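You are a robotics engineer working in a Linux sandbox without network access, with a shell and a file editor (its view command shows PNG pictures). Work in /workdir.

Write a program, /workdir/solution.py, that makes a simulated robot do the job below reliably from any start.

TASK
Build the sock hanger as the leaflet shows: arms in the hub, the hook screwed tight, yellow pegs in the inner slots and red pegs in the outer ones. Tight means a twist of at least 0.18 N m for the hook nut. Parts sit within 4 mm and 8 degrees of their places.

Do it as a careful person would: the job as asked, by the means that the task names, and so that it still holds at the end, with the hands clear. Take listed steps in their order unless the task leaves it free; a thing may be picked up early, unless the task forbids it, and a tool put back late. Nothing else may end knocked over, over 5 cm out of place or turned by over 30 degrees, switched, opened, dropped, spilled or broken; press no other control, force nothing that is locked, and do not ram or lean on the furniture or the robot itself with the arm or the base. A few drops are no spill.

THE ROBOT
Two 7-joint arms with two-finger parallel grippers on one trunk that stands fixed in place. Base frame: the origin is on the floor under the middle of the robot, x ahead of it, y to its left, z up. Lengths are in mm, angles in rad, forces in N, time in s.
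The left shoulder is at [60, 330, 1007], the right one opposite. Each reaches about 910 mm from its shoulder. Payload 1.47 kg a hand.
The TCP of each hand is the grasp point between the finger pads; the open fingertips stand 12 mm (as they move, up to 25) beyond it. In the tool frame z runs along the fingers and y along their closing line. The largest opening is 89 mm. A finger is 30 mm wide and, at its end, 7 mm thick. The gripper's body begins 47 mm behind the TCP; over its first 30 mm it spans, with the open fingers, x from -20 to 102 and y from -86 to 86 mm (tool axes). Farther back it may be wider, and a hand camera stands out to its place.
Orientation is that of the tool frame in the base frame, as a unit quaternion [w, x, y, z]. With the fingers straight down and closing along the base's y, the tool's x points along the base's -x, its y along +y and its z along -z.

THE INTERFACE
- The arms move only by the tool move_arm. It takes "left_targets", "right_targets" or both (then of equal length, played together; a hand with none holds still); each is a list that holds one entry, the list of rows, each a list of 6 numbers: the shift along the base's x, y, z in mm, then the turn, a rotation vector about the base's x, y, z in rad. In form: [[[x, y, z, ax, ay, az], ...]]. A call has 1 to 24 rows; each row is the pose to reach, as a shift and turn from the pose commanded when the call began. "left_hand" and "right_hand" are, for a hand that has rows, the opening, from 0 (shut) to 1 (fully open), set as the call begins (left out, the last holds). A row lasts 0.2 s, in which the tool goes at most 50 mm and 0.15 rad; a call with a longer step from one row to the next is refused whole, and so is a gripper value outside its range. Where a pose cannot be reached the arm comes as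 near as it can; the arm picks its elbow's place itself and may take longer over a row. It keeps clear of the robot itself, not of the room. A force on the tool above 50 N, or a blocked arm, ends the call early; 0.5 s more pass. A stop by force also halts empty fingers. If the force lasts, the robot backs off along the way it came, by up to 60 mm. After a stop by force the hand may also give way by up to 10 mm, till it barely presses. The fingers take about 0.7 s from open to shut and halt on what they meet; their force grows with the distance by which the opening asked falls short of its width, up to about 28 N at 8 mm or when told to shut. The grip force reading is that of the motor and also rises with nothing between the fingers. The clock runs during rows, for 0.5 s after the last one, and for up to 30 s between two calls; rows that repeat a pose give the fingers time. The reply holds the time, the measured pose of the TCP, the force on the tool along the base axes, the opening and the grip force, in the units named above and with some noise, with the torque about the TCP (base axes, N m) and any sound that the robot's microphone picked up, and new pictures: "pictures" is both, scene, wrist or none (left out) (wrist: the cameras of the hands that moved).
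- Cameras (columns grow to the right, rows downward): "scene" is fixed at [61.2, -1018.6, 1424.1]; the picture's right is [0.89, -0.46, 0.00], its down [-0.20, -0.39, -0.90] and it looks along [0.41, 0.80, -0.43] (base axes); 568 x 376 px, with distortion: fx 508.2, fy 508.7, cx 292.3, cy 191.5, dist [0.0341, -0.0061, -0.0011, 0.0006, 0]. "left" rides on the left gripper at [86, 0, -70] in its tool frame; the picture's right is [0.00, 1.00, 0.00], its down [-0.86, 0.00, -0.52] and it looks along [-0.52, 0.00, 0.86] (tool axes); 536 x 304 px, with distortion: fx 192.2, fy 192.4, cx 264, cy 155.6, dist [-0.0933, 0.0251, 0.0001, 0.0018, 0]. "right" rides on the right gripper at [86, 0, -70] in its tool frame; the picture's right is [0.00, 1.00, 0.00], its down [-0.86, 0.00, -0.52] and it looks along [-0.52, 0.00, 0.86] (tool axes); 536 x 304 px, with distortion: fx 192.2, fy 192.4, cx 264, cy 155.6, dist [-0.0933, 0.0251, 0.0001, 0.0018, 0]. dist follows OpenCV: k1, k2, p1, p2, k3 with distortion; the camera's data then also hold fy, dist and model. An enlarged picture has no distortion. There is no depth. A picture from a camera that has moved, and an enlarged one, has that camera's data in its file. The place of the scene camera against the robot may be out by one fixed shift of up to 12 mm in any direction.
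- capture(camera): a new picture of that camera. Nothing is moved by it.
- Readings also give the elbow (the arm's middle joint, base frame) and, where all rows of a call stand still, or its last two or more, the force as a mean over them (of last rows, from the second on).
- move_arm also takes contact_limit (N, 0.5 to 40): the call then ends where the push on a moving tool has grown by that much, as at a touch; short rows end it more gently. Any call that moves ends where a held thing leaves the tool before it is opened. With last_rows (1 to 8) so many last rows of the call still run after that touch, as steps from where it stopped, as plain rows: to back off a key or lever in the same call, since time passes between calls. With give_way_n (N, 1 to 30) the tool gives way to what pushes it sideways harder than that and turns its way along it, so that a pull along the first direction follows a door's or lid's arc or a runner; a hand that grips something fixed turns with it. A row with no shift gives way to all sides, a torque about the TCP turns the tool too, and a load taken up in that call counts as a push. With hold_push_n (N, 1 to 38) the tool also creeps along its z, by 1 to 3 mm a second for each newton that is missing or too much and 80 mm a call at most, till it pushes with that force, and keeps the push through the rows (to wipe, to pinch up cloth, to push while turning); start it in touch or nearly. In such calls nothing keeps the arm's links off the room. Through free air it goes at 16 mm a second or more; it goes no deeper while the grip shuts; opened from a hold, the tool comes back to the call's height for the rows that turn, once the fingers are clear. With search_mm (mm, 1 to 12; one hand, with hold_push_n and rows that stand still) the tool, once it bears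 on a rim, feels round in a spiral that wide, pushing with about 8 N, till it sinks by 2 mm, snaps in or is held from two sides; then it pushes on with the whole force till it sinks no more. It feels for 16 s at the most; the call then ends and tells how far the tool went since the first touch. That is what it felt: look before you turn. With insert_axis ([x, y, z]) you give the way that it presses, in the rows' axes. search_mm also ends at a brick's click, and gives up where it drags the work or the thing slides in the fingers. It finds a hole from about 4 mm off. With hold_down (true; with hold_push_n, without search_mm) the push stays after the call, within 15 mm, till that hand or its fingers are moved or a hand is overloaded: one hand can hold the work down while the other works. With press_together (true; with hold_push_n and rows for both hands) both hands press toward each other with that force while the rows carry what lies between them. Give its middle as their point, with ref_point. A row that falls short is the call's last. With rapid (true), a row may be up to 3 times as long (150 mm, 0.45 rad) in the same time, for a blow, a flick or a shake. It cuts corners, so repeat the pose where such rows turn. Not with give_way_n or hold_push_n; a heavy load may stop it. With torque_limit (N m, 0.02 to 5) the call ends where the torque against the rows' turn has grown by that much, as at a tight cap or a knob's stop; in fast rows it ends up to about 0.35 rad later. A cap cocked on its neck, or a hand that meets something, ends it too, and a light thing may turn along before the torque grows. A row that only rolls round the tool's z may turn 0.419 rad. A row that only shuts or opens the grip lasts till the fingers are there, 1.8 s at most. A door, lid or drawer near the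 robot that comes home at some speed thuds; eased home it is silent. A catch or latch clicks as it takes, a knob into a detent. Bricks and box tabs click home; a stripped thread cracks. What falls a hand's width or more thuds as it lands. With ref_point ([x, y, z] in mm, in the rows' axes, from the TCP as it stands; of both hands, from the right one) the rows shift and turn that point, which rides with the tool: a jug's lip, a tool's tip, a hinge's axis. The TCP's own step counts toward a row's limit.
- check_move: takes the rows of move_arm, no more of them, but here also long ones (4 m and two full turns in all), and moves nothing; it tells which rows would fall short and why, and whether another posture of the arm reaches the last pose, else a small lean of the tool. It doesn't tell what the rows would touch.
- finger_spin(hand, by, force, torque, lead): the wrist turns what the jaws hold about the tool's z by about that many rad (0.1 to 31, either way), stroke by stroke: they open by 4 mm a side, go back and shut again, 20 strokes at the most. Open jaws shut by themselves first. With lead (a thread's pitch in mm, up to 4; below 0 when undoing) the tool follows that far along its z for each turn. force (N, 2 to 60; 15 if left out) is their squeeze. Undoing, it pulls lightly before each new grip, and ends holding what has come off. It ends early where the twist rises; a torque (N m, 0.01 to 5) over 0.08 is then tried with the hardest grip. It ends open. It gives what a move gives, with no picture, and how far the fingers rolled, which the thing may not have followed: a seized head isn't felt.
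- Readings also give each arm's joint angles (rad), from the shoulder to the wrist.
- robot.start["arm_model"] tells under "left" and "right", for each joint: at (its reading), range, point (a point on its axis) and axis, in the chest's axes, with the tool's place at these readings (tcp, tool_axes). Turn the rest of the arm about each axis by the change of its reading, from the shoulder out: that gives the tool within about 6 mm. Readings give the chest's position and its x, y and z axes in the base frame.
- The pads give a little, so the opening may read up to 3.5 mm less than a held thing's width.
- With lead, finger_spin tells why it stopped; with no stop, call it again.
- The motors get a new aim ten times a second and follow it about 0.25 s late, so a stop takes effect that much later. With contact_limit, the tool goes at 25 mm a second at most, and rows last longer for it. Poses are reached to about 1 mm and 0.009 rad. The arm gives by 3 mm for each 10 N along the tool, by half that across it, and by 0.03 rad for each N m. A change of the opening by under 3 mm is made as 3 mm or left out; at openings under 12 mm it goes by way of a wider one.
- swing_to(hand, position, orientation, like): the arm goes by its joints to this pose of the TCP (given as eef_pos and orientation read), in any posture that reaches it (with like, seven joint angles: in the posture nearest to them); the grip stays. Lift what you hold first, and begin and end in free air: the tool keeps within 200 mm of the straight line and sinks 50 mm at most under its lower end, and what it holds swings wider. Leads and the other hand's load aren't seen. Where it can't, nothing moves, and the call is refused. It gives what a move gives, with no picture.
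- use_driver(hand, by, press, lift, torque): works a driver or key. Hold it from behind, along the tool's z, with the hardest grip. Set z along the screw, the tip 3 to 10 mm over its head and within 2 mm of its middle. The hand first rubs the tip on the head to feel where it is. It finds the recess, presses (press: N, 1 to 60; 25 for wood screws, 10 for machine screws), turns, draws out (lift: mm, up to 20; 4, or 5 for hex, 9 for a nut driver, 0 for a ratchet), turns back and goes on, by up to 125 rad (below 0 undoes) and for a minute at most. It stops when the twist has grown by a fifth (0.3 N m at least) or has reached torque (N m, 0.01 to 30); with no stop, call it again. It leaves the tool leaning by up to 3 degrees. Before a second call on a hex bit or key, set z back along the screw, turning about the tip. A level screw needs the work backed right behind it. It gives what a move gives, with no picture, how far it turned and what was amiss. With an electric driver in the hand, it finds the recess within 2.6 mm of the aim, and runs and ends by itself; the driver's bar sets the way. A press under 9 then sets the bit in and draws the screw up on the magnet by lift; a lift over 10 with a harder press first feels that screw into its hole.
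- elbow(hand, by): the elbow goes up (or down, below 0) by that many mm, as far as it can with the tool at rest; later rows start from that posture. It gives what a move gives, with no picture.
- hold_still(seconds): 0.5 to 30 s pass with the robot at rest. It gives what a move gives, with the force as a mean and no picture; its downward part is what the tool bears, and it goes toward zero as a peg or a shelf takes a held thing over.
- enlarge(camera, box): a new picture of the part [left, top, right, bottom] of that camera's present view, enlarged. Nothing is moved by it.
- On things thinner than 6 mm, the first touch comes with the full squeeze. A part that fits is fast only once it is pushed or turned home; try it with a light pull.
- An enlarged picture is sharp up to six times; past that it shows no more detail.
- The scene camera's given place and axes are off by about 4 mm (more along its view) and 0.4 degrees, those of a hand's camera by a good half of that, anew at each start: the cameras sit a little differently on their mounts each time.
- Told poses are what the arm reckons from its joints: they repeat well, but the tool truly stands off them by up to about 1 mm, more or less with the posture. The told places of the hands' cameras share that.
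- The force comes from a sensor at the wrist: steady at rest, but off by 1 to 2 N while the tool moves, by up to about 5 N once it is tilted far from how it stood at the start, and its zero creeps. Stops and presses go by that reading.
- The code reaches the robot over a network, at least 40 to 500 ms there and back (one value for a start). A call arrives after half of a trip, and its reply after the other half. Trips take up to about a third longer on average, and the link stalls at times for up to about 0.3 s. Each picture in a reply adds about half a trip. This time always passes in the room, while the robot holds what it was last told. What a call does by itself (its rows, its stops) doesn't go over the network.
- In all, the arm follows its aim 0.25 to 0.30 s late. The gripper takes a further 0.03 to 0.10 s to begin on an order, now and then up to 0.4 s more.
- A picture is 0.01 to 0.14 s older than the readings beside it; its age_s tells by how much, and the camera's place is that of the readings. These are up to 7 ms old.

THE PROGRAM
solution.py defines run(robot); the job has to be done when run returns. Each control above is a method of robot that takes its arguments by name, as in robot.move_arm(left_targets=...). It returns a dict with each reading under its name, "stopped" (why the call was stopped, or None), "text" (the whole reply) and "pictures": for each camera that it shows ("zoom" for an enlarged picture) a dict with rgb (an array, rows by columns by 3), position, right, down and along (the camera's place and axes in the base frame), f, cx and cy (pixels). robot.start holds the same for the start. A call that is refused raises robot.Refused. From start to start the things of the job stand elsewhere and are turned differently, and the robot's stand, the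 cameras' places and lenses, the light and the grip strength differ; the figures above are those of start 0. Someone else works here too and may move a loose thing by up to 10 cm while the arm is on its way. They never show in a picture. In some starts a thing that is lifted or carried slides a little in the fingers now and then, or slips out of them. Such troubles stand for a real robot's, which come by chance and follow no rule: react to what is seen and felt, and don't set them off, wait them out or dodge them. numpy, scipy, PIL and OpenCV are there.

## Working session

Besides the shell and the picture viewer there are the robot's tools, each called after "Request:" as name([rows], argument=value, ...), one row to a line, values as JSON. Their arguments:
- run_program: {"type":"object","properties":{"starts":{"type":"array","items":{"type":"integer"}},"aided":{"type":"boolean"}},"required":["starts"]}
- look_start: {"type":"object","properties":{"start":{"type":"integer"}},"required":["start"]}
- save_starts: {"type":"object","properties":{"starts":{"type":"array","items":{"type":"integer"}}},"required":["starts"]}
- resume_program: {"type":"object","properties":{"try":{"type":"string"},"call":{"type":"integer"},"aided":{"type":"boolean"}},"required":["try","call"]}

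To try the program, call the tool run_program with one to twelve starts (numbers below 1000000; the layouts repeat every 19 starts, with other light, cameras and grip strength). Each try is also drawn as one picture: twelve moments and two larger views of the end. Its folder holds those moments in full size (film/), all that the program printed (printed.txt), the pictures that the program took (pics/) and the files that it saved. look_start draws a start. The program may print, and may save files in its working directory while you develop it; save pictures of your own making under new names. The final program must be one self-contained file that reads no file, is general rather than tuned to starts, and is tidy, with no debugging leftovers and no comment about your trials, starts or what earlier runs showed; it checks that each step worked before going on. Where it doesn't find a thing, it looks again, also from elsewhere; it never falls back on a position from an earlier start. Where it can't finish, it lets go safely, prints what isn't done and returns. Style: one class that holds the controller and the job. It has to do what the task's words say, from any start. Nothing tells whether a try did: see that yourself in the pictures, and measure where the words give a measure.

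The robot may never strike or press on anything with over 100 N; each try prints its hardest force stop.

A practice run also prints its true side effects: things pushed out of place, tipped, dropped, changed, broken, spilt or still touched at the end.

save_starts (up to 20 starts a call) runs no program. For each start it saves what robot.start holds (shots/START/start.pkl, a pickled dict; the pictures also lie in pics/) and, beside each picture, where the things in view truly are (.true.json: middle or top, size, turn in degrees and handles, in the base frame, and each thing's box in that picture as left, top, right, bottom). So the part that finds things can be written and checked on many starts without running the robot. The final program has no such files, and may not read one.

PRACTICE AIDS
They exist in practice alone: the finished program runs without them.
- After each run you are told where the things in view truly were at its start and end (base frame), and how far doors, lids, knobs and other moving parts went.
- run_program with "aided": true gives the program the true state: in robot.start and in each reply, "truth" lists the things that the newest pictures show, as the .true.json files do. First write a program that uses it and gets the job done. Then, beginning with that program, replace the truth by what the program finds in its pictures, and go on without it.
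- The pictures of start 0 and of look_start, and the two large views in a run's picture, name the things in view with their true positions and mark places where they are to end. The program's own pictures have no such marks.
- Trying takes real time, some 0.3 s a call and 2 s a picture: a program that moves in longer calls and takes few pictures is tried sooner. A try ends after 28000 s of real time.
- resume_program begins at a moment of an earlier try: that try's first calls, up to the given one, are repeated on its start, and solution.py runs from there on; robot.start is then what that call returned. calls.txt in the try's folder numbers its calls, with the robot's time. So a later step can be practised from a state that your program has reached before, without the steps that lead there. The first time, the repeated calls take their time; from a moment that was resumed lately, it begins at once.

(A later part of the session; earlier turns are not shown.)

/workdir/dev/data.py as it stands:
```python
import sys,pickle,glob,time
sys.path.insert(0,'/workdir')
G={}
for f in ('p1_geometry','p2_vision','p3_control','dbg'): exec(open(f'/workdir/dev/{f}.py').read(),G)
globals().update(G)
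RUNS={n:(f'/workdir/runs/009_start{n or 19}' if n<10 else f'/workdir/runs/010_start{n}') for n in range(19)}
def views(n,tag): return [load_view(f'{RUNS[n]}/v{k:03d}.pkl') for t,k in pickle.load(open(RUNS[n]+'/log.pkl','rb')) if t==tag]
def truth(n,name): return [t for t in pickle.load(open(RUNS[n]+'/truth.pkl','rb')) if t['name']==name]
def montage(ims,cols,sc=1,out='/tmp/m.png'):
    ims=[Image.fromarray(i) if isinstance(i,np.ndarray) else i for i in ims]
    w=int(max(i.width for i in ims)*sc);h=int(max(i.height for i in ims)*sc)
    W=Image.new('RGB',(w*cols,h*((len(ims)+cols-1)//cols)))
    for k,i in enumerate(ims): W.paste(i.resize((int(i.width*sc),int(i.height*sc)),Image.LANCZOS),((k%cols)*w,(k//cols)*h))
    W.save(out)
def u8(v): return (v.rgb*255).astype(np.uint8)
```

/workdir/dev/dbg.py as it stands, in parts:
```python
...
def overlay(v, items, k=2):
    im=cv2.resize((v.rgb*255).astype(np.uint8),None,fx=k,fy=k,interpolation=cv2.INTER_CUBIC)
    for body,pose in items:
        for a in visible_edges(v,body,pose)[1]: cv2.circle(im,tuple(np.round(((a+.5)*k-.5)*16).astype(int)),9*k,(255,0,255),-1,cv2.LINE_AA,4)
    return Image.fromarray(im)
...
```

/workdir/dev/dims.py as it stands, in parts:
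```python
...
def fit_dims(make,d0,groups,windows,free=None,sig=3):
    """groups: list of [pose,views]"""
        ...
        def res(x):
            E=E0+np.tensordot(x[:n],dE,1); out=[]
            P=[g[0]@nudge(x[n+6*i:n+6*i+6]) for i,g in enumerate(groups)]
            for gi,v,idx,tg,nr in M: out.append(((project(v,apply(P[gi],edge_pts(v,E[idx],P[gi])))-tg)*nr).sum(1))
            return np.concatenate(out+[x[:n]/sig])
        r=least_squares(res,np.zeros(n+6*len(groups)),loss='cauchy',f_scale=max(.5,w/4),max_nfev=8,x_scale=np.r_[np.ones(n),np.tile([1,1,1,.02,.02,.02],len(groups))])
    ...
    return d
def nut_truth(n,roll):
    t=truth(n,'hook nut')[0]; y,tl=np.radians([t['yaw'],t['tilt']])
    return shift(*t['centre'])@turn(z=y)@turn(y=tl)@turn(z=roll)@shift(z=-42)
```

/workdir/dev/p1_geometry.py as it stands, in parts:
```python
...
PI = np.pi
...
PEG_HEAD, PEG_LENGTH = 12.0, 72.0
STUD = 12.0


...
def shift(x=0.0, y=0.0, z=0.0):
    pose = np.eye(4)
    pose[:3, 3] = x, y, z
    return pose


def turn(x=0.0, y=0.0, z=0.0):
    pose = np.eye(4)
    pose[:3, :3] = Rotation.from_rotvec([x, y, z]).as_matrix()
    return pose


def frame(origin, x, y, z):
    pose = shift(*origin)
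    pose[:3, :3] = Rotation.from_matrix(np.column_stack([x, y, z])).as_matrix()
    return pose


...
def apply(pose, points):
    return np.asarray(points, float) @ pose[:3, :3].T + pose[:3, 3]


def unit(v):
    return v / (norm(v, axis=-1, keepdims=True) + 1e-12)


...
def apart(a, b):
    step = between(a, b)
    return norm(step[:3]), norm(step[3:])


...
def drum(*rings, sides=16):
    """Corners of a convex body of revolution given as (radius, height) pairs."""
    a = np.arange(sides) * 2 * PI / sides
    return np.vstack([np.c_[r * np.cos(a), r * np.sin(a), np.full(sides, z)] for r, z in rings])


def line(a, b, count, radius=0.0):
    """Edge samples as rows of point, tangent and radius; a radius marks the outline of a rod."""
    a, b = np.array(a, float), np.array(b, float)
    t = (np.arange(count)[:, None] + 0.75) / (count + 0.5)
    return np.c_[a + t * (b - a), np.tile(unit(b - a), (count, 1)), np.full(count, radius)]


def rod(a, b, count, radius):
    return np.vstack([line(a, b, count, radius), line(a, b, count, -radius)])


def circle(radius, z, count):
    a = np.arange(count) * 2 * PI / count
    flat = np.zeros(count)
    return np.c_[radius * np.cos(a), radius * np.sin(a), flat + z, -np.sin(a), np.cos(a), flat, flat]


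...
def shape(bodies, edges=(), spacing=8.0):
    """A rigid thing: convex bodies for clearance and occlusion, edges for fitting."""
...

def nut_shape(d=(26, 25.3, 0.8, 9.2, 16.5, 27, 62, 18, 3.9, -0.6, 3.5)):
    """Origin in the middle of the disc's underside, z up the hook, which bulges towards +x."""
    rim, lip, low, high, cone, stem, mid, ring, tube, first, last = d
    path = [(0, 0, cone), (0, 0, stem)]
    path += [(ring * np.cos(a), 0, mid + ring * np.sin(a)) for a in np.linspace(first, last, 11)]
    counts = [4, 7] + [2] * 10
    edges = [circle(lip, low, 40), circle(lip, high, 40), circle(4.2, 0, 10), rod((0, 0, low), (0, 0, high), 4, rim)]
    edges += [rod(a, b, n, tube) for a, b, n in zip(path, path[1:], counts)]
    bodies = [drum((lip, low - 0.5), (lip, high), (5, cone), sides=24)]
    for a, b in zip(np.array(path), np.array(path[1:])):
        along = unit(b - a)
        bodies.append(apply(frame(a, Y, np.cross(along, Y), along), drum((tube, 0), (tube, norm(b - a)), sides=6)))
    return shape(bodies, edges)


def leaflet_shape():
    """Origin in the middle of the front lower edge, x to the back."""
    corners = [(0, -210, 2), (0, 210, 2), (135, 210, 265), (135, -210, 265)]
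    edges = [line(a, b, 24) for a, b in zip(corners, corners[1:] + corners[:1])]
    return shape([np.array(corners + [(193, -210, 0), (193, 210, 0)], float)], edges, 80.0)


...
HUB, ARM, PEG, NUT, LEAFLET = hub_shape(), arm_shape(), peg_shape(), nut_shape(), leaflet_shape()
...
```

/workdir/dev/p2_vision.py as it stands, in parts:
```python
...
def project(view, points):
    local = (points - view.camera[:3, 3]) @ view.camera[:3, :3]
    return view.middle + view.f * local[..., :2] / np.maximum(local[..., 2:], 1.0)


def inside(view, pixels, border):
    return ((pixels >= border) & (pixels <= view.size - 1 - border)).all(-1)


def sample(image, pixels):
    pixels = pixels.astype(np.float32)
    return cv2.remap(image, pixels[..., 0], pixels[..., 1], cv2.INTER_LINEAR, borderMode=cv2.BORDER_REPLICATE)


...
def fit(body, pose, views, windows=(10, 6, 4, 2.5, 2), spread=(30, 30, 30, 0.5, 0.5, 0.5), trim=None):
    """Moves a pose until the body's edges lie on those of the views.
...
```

View /tmp/m.png

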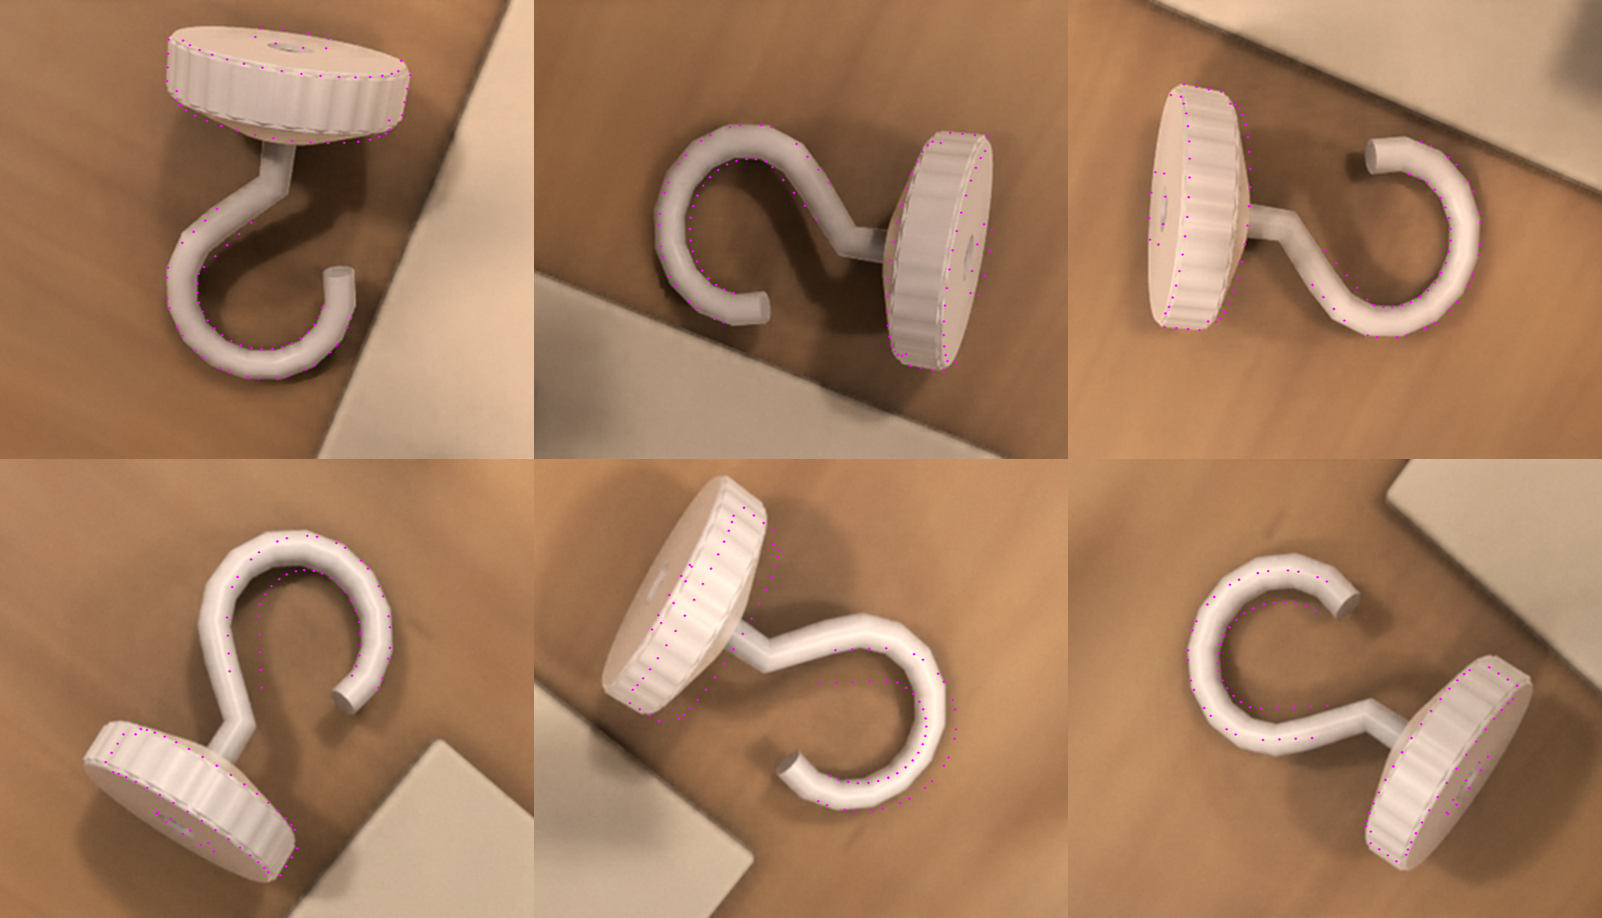

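```bash
cd /workdir/dev; python - <<'E'
from dims import *
def flat(n,s,roll):
    t=truth(n,'hook nut')[0]; y,tl=np.radians([t['yaw']+90*s,t['tilt']]); print(t)
    return shift(*t['centre'])@turn(z=y)@turn(y=tl)@turn(z=roll)@shift(z=-42)
ims=[]
for n,s in ((8,1),(15,-1)):
    P=flat(n,s,PI/2); v=views(n,'nut')[0]
    xs,zs=np.meshgrid(np.arange(-35,35,.125),np.arange(92,-8,-.125))
    im=(sample(v.rgb,project(v,apply(P,np.dstack([xs,0*xs,zs]))))*255).astype(np.uint8).copy()
    for x in range(-30,31,10): cv2.line(im,((x+35)*8,0),((x+35)*8,800),(0,0,255),1)
    for z in range(0,91,10): cv2.line(im,(0,(92-z)*8),(560,(92-z)*8),(0,0,255),1)
    ims.append(im)
montage(ims,2,1)
E
```

```text
{'name': 'hook nut', 'centre': [552.0, -66.0, 756.0], 'size': [52.0, 52.0, 84.0], 'yaw': 110.0, 'tilt': 109, 'foot_top_z': [717.0, 795.0]}
{'name': 'hook nut', 'centre': [594.0, 63.0, 756.0], 'size': [52.0, 52.0, 84.0], 'yaw': 94.0, 'tilt': 109, 'foot_top_z': [717.0, 794.0]}
```

View /tmp/m.png

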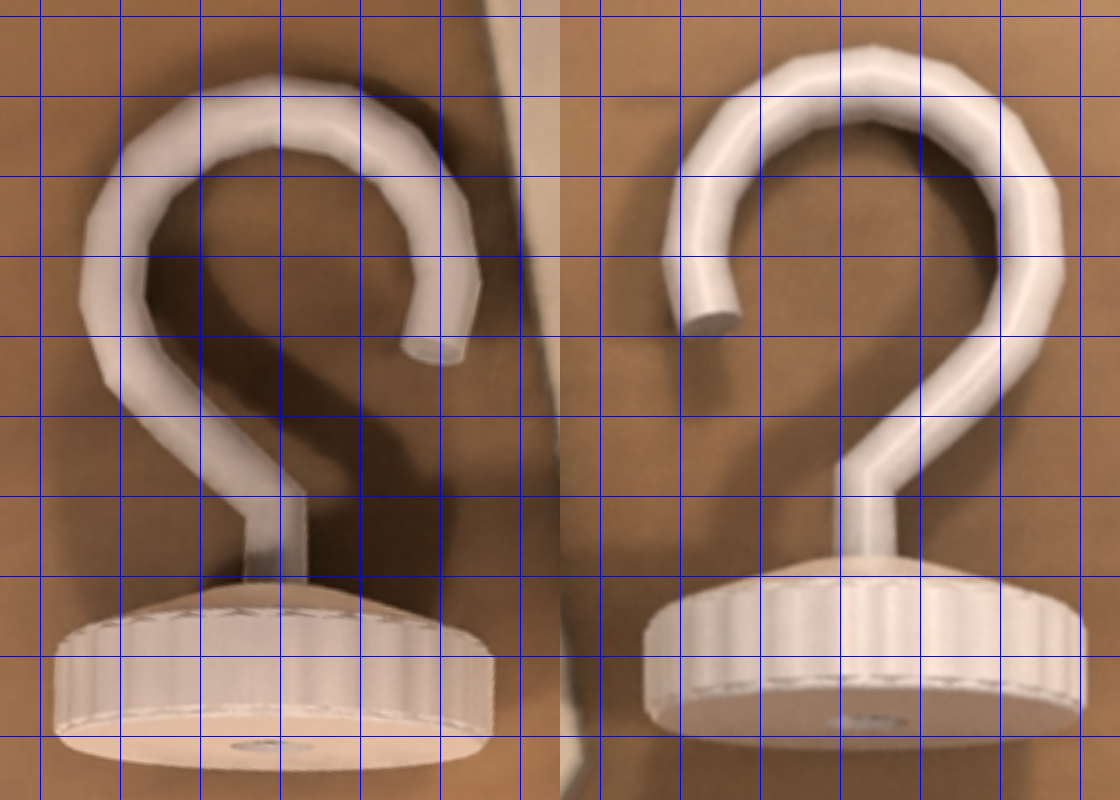

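```bash
cd /workdir/dev; python - <<'E'
import re
s=open('p1_geometry.py').read()
a=s.index('def nut_shape'); b=s.index('def leaflet_shape')
s=s[:a]+'''def nut_shape(d=(27.3, 26.3, 0.3, 12, 19.5, 31, 59, 21, 3.9, -0.5, 3.6, 8, 4.6)):
    """Origin in the middle of the disc's underside, z up the hook, which bulges towards +x."""
    rim, lip, low, high, cone, stem, mid, ring, tube, first, last, top, hole = d
    path = [(0, 0, cone), (0, 0, stem)]
    path += [(ring * np.cos(a), 0, mid + ring * np.sin(a)) for a in np.linspace(first, last, 11)]
    counts = [4, 7] + [2] * 10
    edges = [circle(lip, low, 40), circle(lip, high, 40), circle(hole, 0, 10), rod((0, 0, low + 1), (0, 0, high - 1), 4, rim),
             circle(top, cone, 12)]
    edges += [rod(a, b, n, tube) for a, b, n in zip(path, path[1:], counts)]
    bodies = [drum((lip, 0), (lip, high), (top, cone), sides=24)]
    for a, b in zip(np.array(path), np.array(path[1:])):
        along = unit(b - a)
        bodies.append(apply(frame(a, Y, np.cross(along, Y), along), drum((tube, 0), (tube, norm(b - a)), sides=6)))
    return shape(bodies, edges)


'''+s[b:]
open('p1_geometry.py','w').write(s)
s=open('dims.py').read()
s=s.replace("return np.concatenate(out+[x[:n]/sig])","out+=[np.tile((apply(p,g[3])-g[2])/6,12) for p,g in zip(P,groups) if len(g)>2]\n            return np.concatenate(out+[x[:n]/sig])")
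s=s.replace("t=truth(n,'hook nut')[0]; y,tl=np.radians([t['yaw'],t['tilt']])","t=truth(n,'hook nut')[0]; y,tl=np.radians([t['yaw']+{8:90,15:-90}.get(n,0),t['tilt']])")
s=s.replace("def nut_truth(n,roll):","def nut_truth(n,roll=None):\n    roll={8:-PI/2,15:PI/2}.get(n,PI) if roll is None else roll")
open('dims.py','w').write(s)
E
python - <<'E'
from dims import *
groups=[]
for n in (8,15,3,17,1,0,7,11,10):
    vs=views(n,'nut'); P=nut_truth(n); r=fit(NUT,P,vs,windows=(12,10,6,4,2.5),spread=(2,2,2,.03,.03,.03)); print(n,round(r.score,2),apart(P,r.pose))
    groups.append([r.pose,vs,apply(P,(0,0,42)),(0,0,42)])
d=fit_dims(nut_shape,nut_shape.__defaults__[0],groups,(6,5,4,3,3,2.5,2.5),free=[0,1,2,3,4,5,6,7,8,9,10,11,12],sig=1)
B=nut_shape(tuple(d)); ims=[overlay(g[1][1],[(B,g[0])],2).crop((180,0,892,612)) for g in groups]
montage(ims,3,.75)
for g in groups: print(apply(g[0],(0,0,42))-g[2])
E
```

```text
8 0.47 (np.float64(1.9758856775550988), np.float64(0.030261822313420228))
15 0.35 (np.float64(1.631306752321983), np.float64(0.003486882448231401))
3 0.12 (np.float64(0.9755069921824703), np.float64(0.03088742285026708))
17 0.24 (np.float64(3.697241838541371), np.float64(0.0196959056806972))
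1 0.31 (np.float64(1.1322842619983093), np.float64(0.033141106841729176))
0 0.33 (np.float64(3.2439917699713097), np.float64(0.02283343716059326))
7 0.2 (np.float64(1.2354543950983978), np.float64(0.028953209051381285))
11 0.24 (np.float64(1.9955803933069072), np.float64(0.03844631153285632))
10 0.38 (np.float64(1.7905007132716453), np.float64(0.011987098802744407))Traceback (most recent call last):
  File "<stdin>", line 6, in <module>
  File "/workdir/dev/dims.py", line 12, in fit_dims
    for gi,(pose,vs) in enumerate(groups):
           ^^^^^^^^^
ValueError: too many values to unpack (expected 2)
```

View /tmp/m.png

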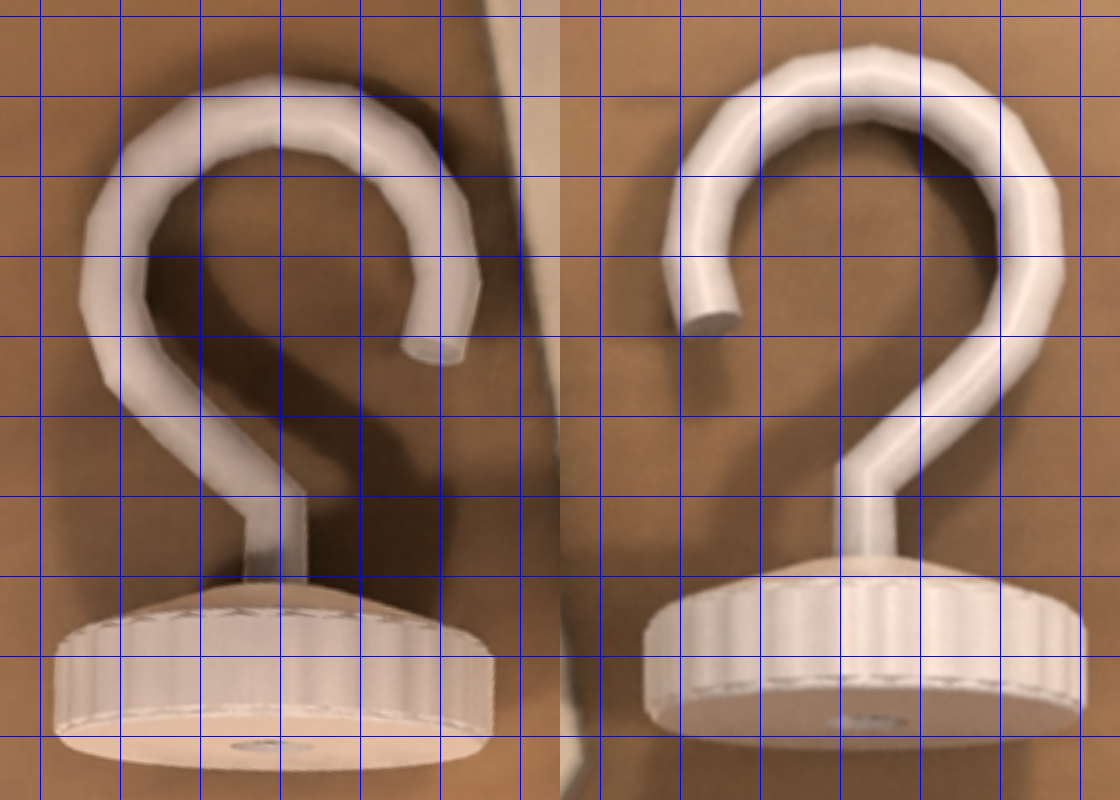

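```bash
cd /workdir/dev; sed -i 's/for gi,(pose,vs) in enumerate(groups):/for gi,(pose,vs,*_) in enumerate(groups):/' dims.py
python - <<'E'
from dims import *
groups=[]
for n in (8,15,3,17,1,0,7,11,10):
    vs=views(n,'nut'); P=nut_truth(n); r=fit(NUT,P,vs,windows=(12,10,6,4,2.5),spread=(2,2,2,.03,.03,.03))
    groups.append([r.pose,vs,apply(P,(0,0,42)),(0,0,42)])
d=fit_dims(nut_shape,nut_shape.__defaults__[0],groups,(6,5,4,3,3,2.5,2.5),free=[0,1,2,3,4,5,6,7,8,9,10,11,12],sig=1)
B=nut_shape(tuple(d)); ims=[overlay(g[1][1],[(B,g[0])],2).crop((180,0,892,612)) for g in groups]
montage(ims,3,.7)
for g in groups: print(apply(g[0],(0,0,42))-g[2])
E
```

```text
6 [27.39 26.72  0.41 12.25 19.36 30.66 58.7  21.12  4.04 -0.51  3.59  7.04  4.11] 0.9161179961515848
5 [27.31 26.68  0.28 12.12 19.07 30.42 58.41 21.05  4.04 -0.51  3.6   6.24  3.58] 0.8338245932429684
4 [27.38 26.63  0.19 12.09 19.12 30.49 58.45 21.15  4.05 -0.5   3.58  5.82  3.06] 0.6723199947372993
3 [27.38 26.75  0.11 12.02 18.96 30.43 58.39 21.14  4.05 -0.51  3.59  5.57  2.84] 0.5265532462886817
3 [27.39 26.82  0.08 12.   18.89 30.4  58.38 21.18  4.06 -0.48  3.59  5.5   2.85] 0.5297621778555281
2.5 [27.39 26.78  0.05 11.94 18.75 30.43 58.4  21.17  4.08 -0.49  3.58  5.65  2.96] 0.46770653582135524
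2.5 [27.39 26.75  0.06 11.95 18.73 30.48 58.33 21.18  4.07 -0.5   3.58  5.73  3.06] 0.4781230503348108
[0.57 0.43 0.38]
[ 1.97 -0.34  0.61]
[0.42 2.14 0.18]
[ 2.87  2.25 -1.47]
[ 0.48  0.44 -1.48]
[ 2.55 -2.23  0.27]
[0.11 0.65 0.09]
[0.25 1.1  0.68]
[ 0.76  0.65 -0.94]
```

View /tmp/m.png

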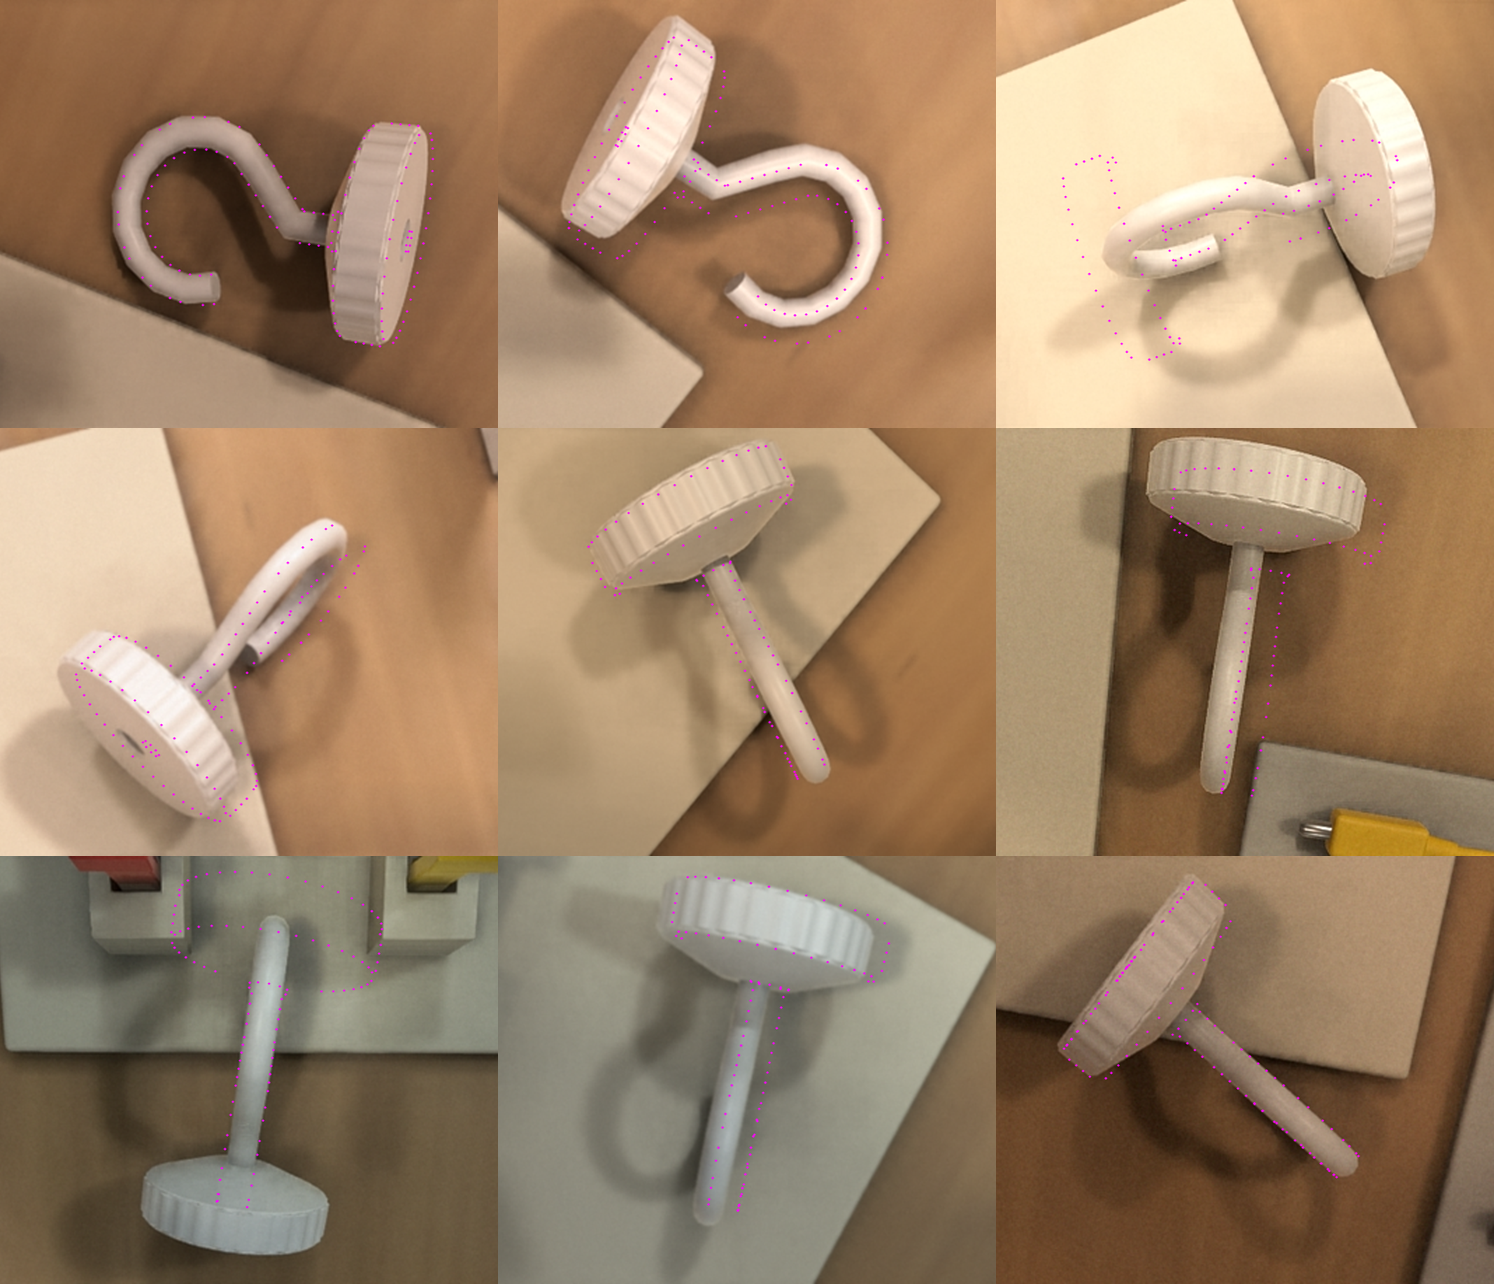

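```bash
cd /workdir/dev; sed -i 's/{8:90,15:-90}.get(n,0)/{8:90,15:-90,3:180,7:180,16:180}.get(n,0)/' dims.py
python - <<'E'
from dims import *
d0=(27.4,26.75,0.2,12,19,30.5,58.4,21.15,4.0,-0.5,3.58,8,4.6); B=nut_shape(d0)
groups=[]; rng=np.random.default_rng(0)
for n in (8,15,3,17,1,0,7,10,18):
  for v in views(n,'nut'):
    P=nut_truth(n); r=max((fit(B,shift(*rng.normal(size=3)*[2.5,2.5,0.5])@P,[v],windows=(8,6,4,2.5),spread=(2,2,2,.03,.03,.03)) for _ in range(12)),key=lambda r:r.score); print(n,round(r.score,2),end='; ')
    if r.score>.4: groups.append([r.pose,[v],np.r_[apply(r.pose,(0,0,42))[:2],apply(P,(0,0,42))[2]],(0,0,42)])
print(len(groups))
d=fit_dims(nut_shape,d0,groups,(4,3,3,2.5,2.5),free=[0,1,2,3,4,5,6,7,8,9,10,11,12],sig=1)
B=nut_shape(tuple(d)); ims=[overlay(g[1][0],[(B,g[0])],2).crop((180,0,892,612)) for g in groups[::2][:9]]
montage(ims,3,.7)
E
```

```text
8 0.8; 8 0.78; 8 0.8; 15 0.81; 15 0.82; 15 0.82; 3 0.77; 3 0.72; 3 0.76; 17 0.71; 17 0.69; 17 0.65; 1 0.81; 1 0.77; 1 0.84; 0 0.83; 0 0.8; 0 0.84; 7 0.74; 7 0.76; 7 0.75; 10 0.83; 10 0.82; 10 0.83; 18 0.81; 18 0.81; 18 0.75; 27
4 [27.42 26.24  0.04 11.93 18.77 29.72 58.34 21.13  4.03 -0.58  3.59  7.76  5.12] 0.1732836320072069
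3 [27.43 26.23  0.02 11.93 18.75 29.69 58.33 21.15  4.03 -0.59  3.6   7.78  5.3 ] 0.16003992548297094
3 [27.43 26.21  0.03 11.94 18.77 29.72 58.32 21.15  4.03 -0.59  3.6   7.75  5.4 ] 0.15697603690572362
2.5 [27.43 26.18  0.03 11.95 18.79 29.69 58.34 21.15  4.04 -0.59  3.6   7.73  5.44] 0.15159824243011596
2.5 [27.43 26.18  0.03 11.95 18.8  29.68 58.34 21.15  4.04 -0.59  3.6   7.73  5.44] 0.15258822074901932
```

View /tmp/m.png

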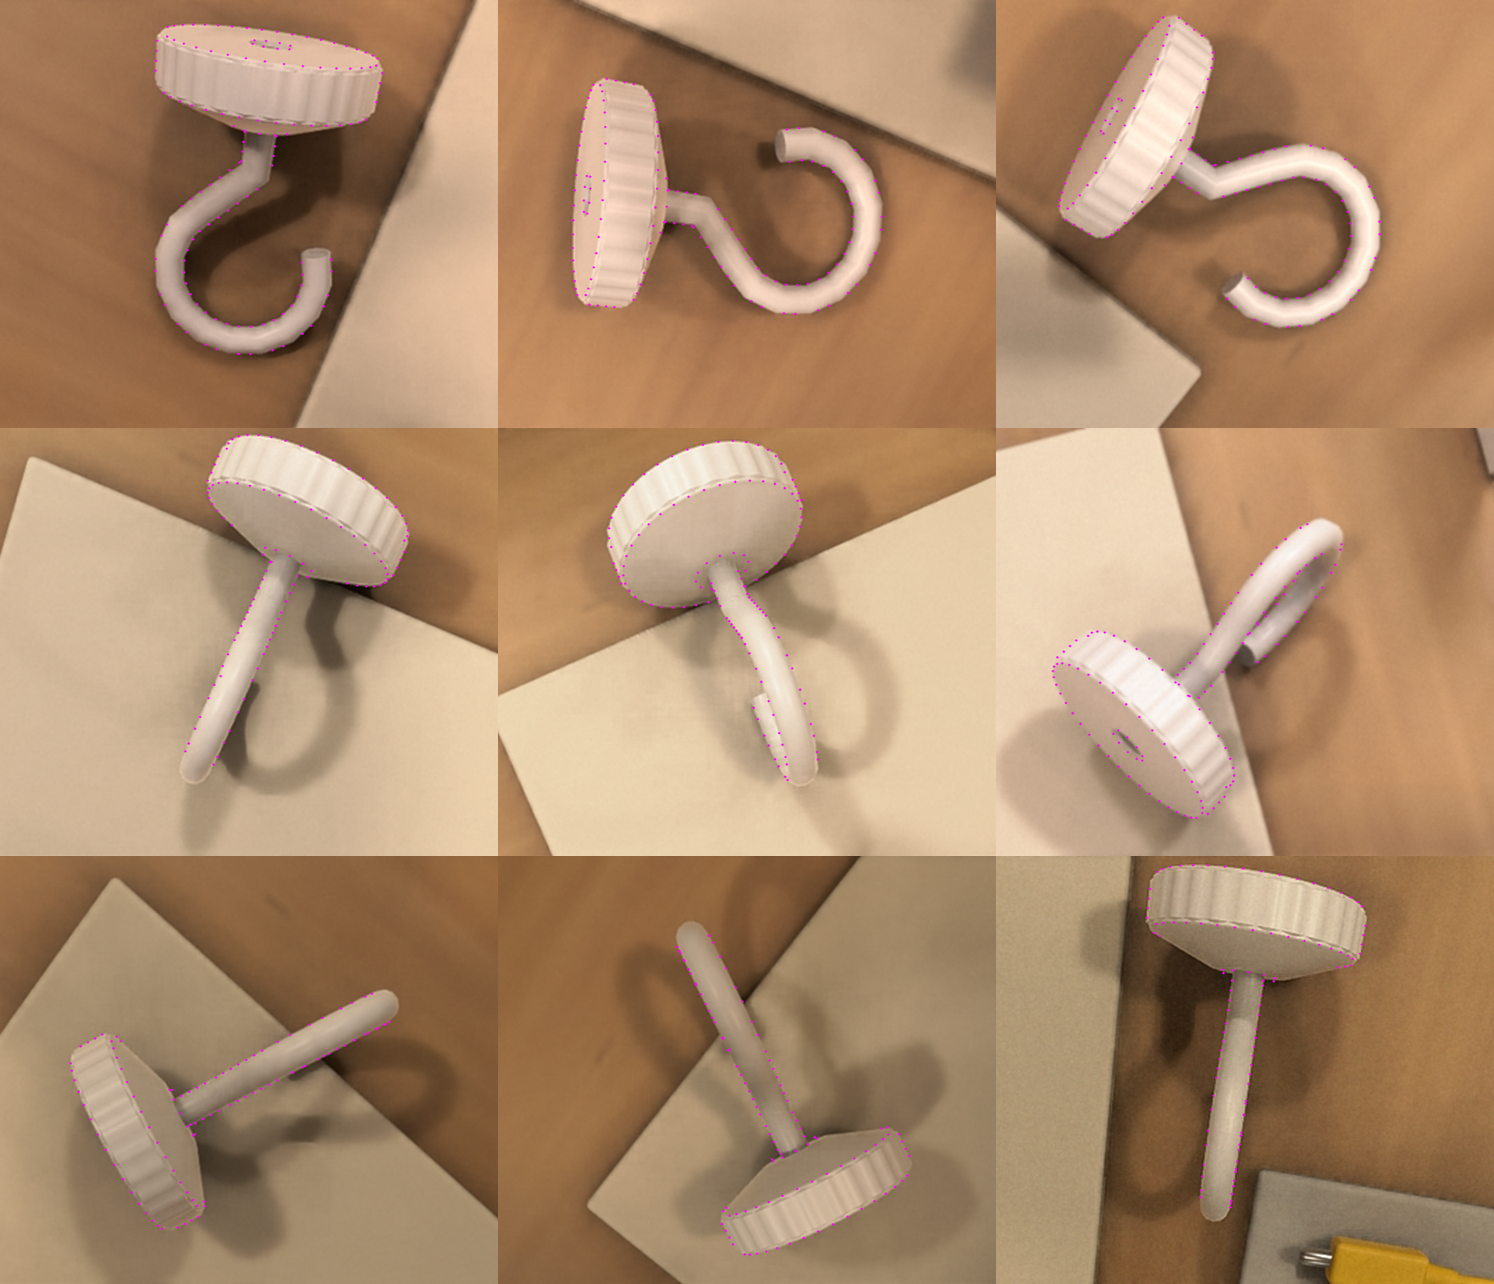

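```bash
cd /workdir/dev; python - <<'E'
s=open('p1_geometry.py').read()
a=s.index('def nut_shape'); b=s.index('def leaflet_shape')
s=s[:a]+'''def nut_shape():
    """Origin in the middle of the disc's underside, z up the hook, which bulges towards +x."""
    path = [(0, 0, 18.7), (0, 0, 29.6)]
    path += [(21.05 * np.cos(a), 0, RING + 21.05 * np.sin(a)) for a in np.linspace(-0.59, 3.6, 11)]
    edges = [circle(26, 0, 40), circle(26, 11.9, 40), circle(5.4, 0, 10), rod((0, 0, 1), (0, 0, 11), 4, 27.3)]
    edges += [rod(a, b, n, 4) for a, b, n in zip(path, path[1:], [4, 7] + [2] * 10)]
    bodies = [drum((26, 0), (26, 11.9), (7.7, 18.7), sides=24)]
    for a, b in zip(np.array(path), np.array(path[1:])):
        along = unit(b - a)
        bodies.append(apply(frame(a, Y, np.cross(along, Y), along), drum((4, 0), (4, norm(b - a)), sides=6)))
    return shape(bodies, edges)


'''+s[b:]
s=s.replace("STUD = 12.0\n","STUD = 12.0                                # height of the threaded stud over the crown\nRING = 58.1                                # from the nut's underside to the middle of its hook\n")
open('p1_geometry.py','w').write(s)
E
python - <<'E'
from data import *
def col(v,p):
    px=project(v,np.array(p,float)[None])
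    if not inside(v,px,6)[0]: return None
    x,y=np.round(px[0]).astype(int); return np.median(v.rgb[y-1:y+2,x-1:x+2].reshape(-1,3),0)
f=lambda c: f"{c[0]:.2f} g/r {c[1]/c[0]:.2f} b/g {c[2]/c[1]:.2f}"
for n in range(19):
    vs=views(n,'survey'); out=[]
    hub=truth(n,'sock hanger hub')[0]['centre']
    A=[c for v in vs for a in truth(n,'hanger arm') for c in [col(v,np.array(a['centre'])+[20*np.cos(np.radians(a['yaw'])),20*np.sin(np.radians(a['yaw'])),9])] if c is not None]
    P=np.array([c for v in vs[3:] for a in truth(n,'hanger peg') for c in [col(v,np.array(a['centre'])+[0,0,36])] if c is not None])
    red=P[:,1]/P[:,0]<.5
    w=vs[3].rgb.reshape(-1,3); W=col(vs[3],(hub[0]-70,min(hub[1]-60,30),740)); 
    W=np.median([c for y in range(-360,60,20) for c in [col(vs[3],(truth(n,'hanger peg board')[0]['centre'][0]+145,y,740))] if c is not None],0)
    print(n,'arm',f(np.median(A,0)),'|red',f(np.median(P[red],0)),'|yel',f(np.median(P[~red],0)),'|wood',f(W),'thr',np.round([vs[1].threshold,vs[3].threshold],3))
E
```

```text
0 arm 0.31 g/r 2.01 b/g 0.83 |red 0.74 g/r 0.33 b/g 0.75 |yel 0.89 g/r 0.76 b/g 0.24 |wood 0.60 g/r 0.72 b/g 0.64 thr [0.01 0.01]
1 arm 0.26 g/r 2.19 b/g 0.87 |red 0.71 g/r 0.31 b/g 0.75 |yel 0.83 g/r 0.74 b/g 0.23 |wood 0.54 g/r 0.68 b/g 0.62 thr [0.01 0.01]
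2 arm 0.22 g/r 2.25 b/g 0.91 |red 0.47 g/r 0.25 b/g 0.71 |yel 0.56 g/r 0.71 b/g 0.20 |wood 0.50 g/r 0.66 b/g 0.62 thr [0.01 0.01]
3 arm 0.31 g/r 2.03 b/g 0.87 |red 0.87 g/r 0.36 b/g 0.83 |yel 0.93 g/r 0.79 b/g 0.30 |wood 0.65 g/r 0.76 b/g 0.66 thr [0.01 0.01]
4 arm 0.26 g/r 2.03 b/g 0.87 |red 0.62 g/r 0.29 b/g 0.75 |yel 0.71 g/r 0.77 b/g 0.23 |wood 0.57 g/r 0.72 b/g 0.62 thr [0.01 0.01]
5 arm 0.29 g/r 1.95 b/g 0.88 |red 0.73 g/r 0.32 b/g 0.78 |yel 0.85 g/r 0.75 b/g 0.26 |wood 0.57 g/r 0.70 b/g 0.64 thr [0.01 0.01]
6 arm 0.28 g/r 2.11 b/g 0.91 |red 0.62 g/r 0.33 b/g 0.80 |yel 0.72 g/r 0.76 b/g 0.30 |wood 0.55 g/r 0.71 b/g 0.66 thr [0.01 0.01]
7 arm 0.27 g/r 2.21 b/g 0.86 |red 0.56 g/r 0.35 b/g 0.88 |yel 0.61 g/r 0.89 b/g 0.24 |wood 0.56 g/r 0.84 b/g 0.71 thr [0.01 0.01]
8 arm 0.30 g/r 1.95 b/g 0.94 |red 0.85 g/r 0.33 b/g 0.83 |yel 0.99 g/r 0.75 b/g 0.30 |wood 0.74 g/r 0.72 b/g 0.69 thr [0.01 0.01]
9 arm 0.35 g/r 2.08 b/g 0.90 |red 0.87 g/r 0.32 b/g 0.78 |yel 1.00 g/r 0.78 b/g 0.34 |wood 0.73 g/r 0.72 b/g 0.65 thr [0.01 0.01]
10 arm 0.24 g/r 2.04 b/g 0.87 |red 0.55 g/r 0.27 b/g 0.70 |yel 0.62 g/r 0.71 b/g 0.20 |wood 0.42 g/r 0.68 b/g 0.61 thr [0.01 0.01]
11 arm 0.19 g/r 2.35 b/g 0.92 |red 0.45 g/r 0.36 b/g 0.88 |yel 0.64 g/r 0.85 b/g 0.29 |wood 0.51 g/r 0.80 b/g 0.70 thr [0.01 0.01]
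12 arm 0.25 g/r 2.13 b/g 0.87 |red 0.62 g/r 0.30 b/g 0.76 |yel 0.72 g/r 0.74 b/g 0.27 |wood 0.53 g/r 0.68 b/g 0.61 thr [0.01 0.01]
13 arm 0.26 g/r 2.06 b/g 0.87 |red 0.73 g/r 0.30 b/g 0.75 |yel 0.85 g/r 0.72 b/g 0.23 |wood 0.54 g/r 0.67 b/g 0.62 thr [0.01 0.01]
14 arm 0.25 g/r 2.08 b/g 0.85 |red 0.64 g/r 0.32 b/g 0.77 |yel 0.76 g/r 0.77 b/g 0.24 |wood 0.50 g/r 0.72 b/g 0.62 thr [0.01 0.01]
15 arm 0.24 g/r 2.23 b/g 0.91 |red 0.68 g/r 0.31 b/g 0.81 |yel 0.81 g/r 0.75 b/g 0.27 |wood 0.56 g/r 0.71 b/g 0.68 thr [0.01 0.01]
16 arm 0.25 g/r 2.19 b/g 0.89 |red 0.48 g/r 0.35 b/g 0.81 |yel 0.54 g/r 0.75 b/g 0.25 |wood 0.49 g/r 0.71 b/g 0.66 thr [0.01 0.01]
17 arm 0.33 g/r 1.95 b/g 0.92 |red 0.85 g/r 0.34 b/g 0.86 |yel 0.94 g/r 0.81 b/g 0.35 |wood 0.62 g/r 0.74 b/g 0.73 thr [0.01 0.01]
18 arm 0.24 g/r 2.45 b/g 0.90 |red 0.87 g/r 0.33 b/g 0.82 |yel 1.00 g/r 0.75 b/g 0.27 |wood 0.67 g/r 0.72 b/g 0.68 thr [0.01 0.01]
```

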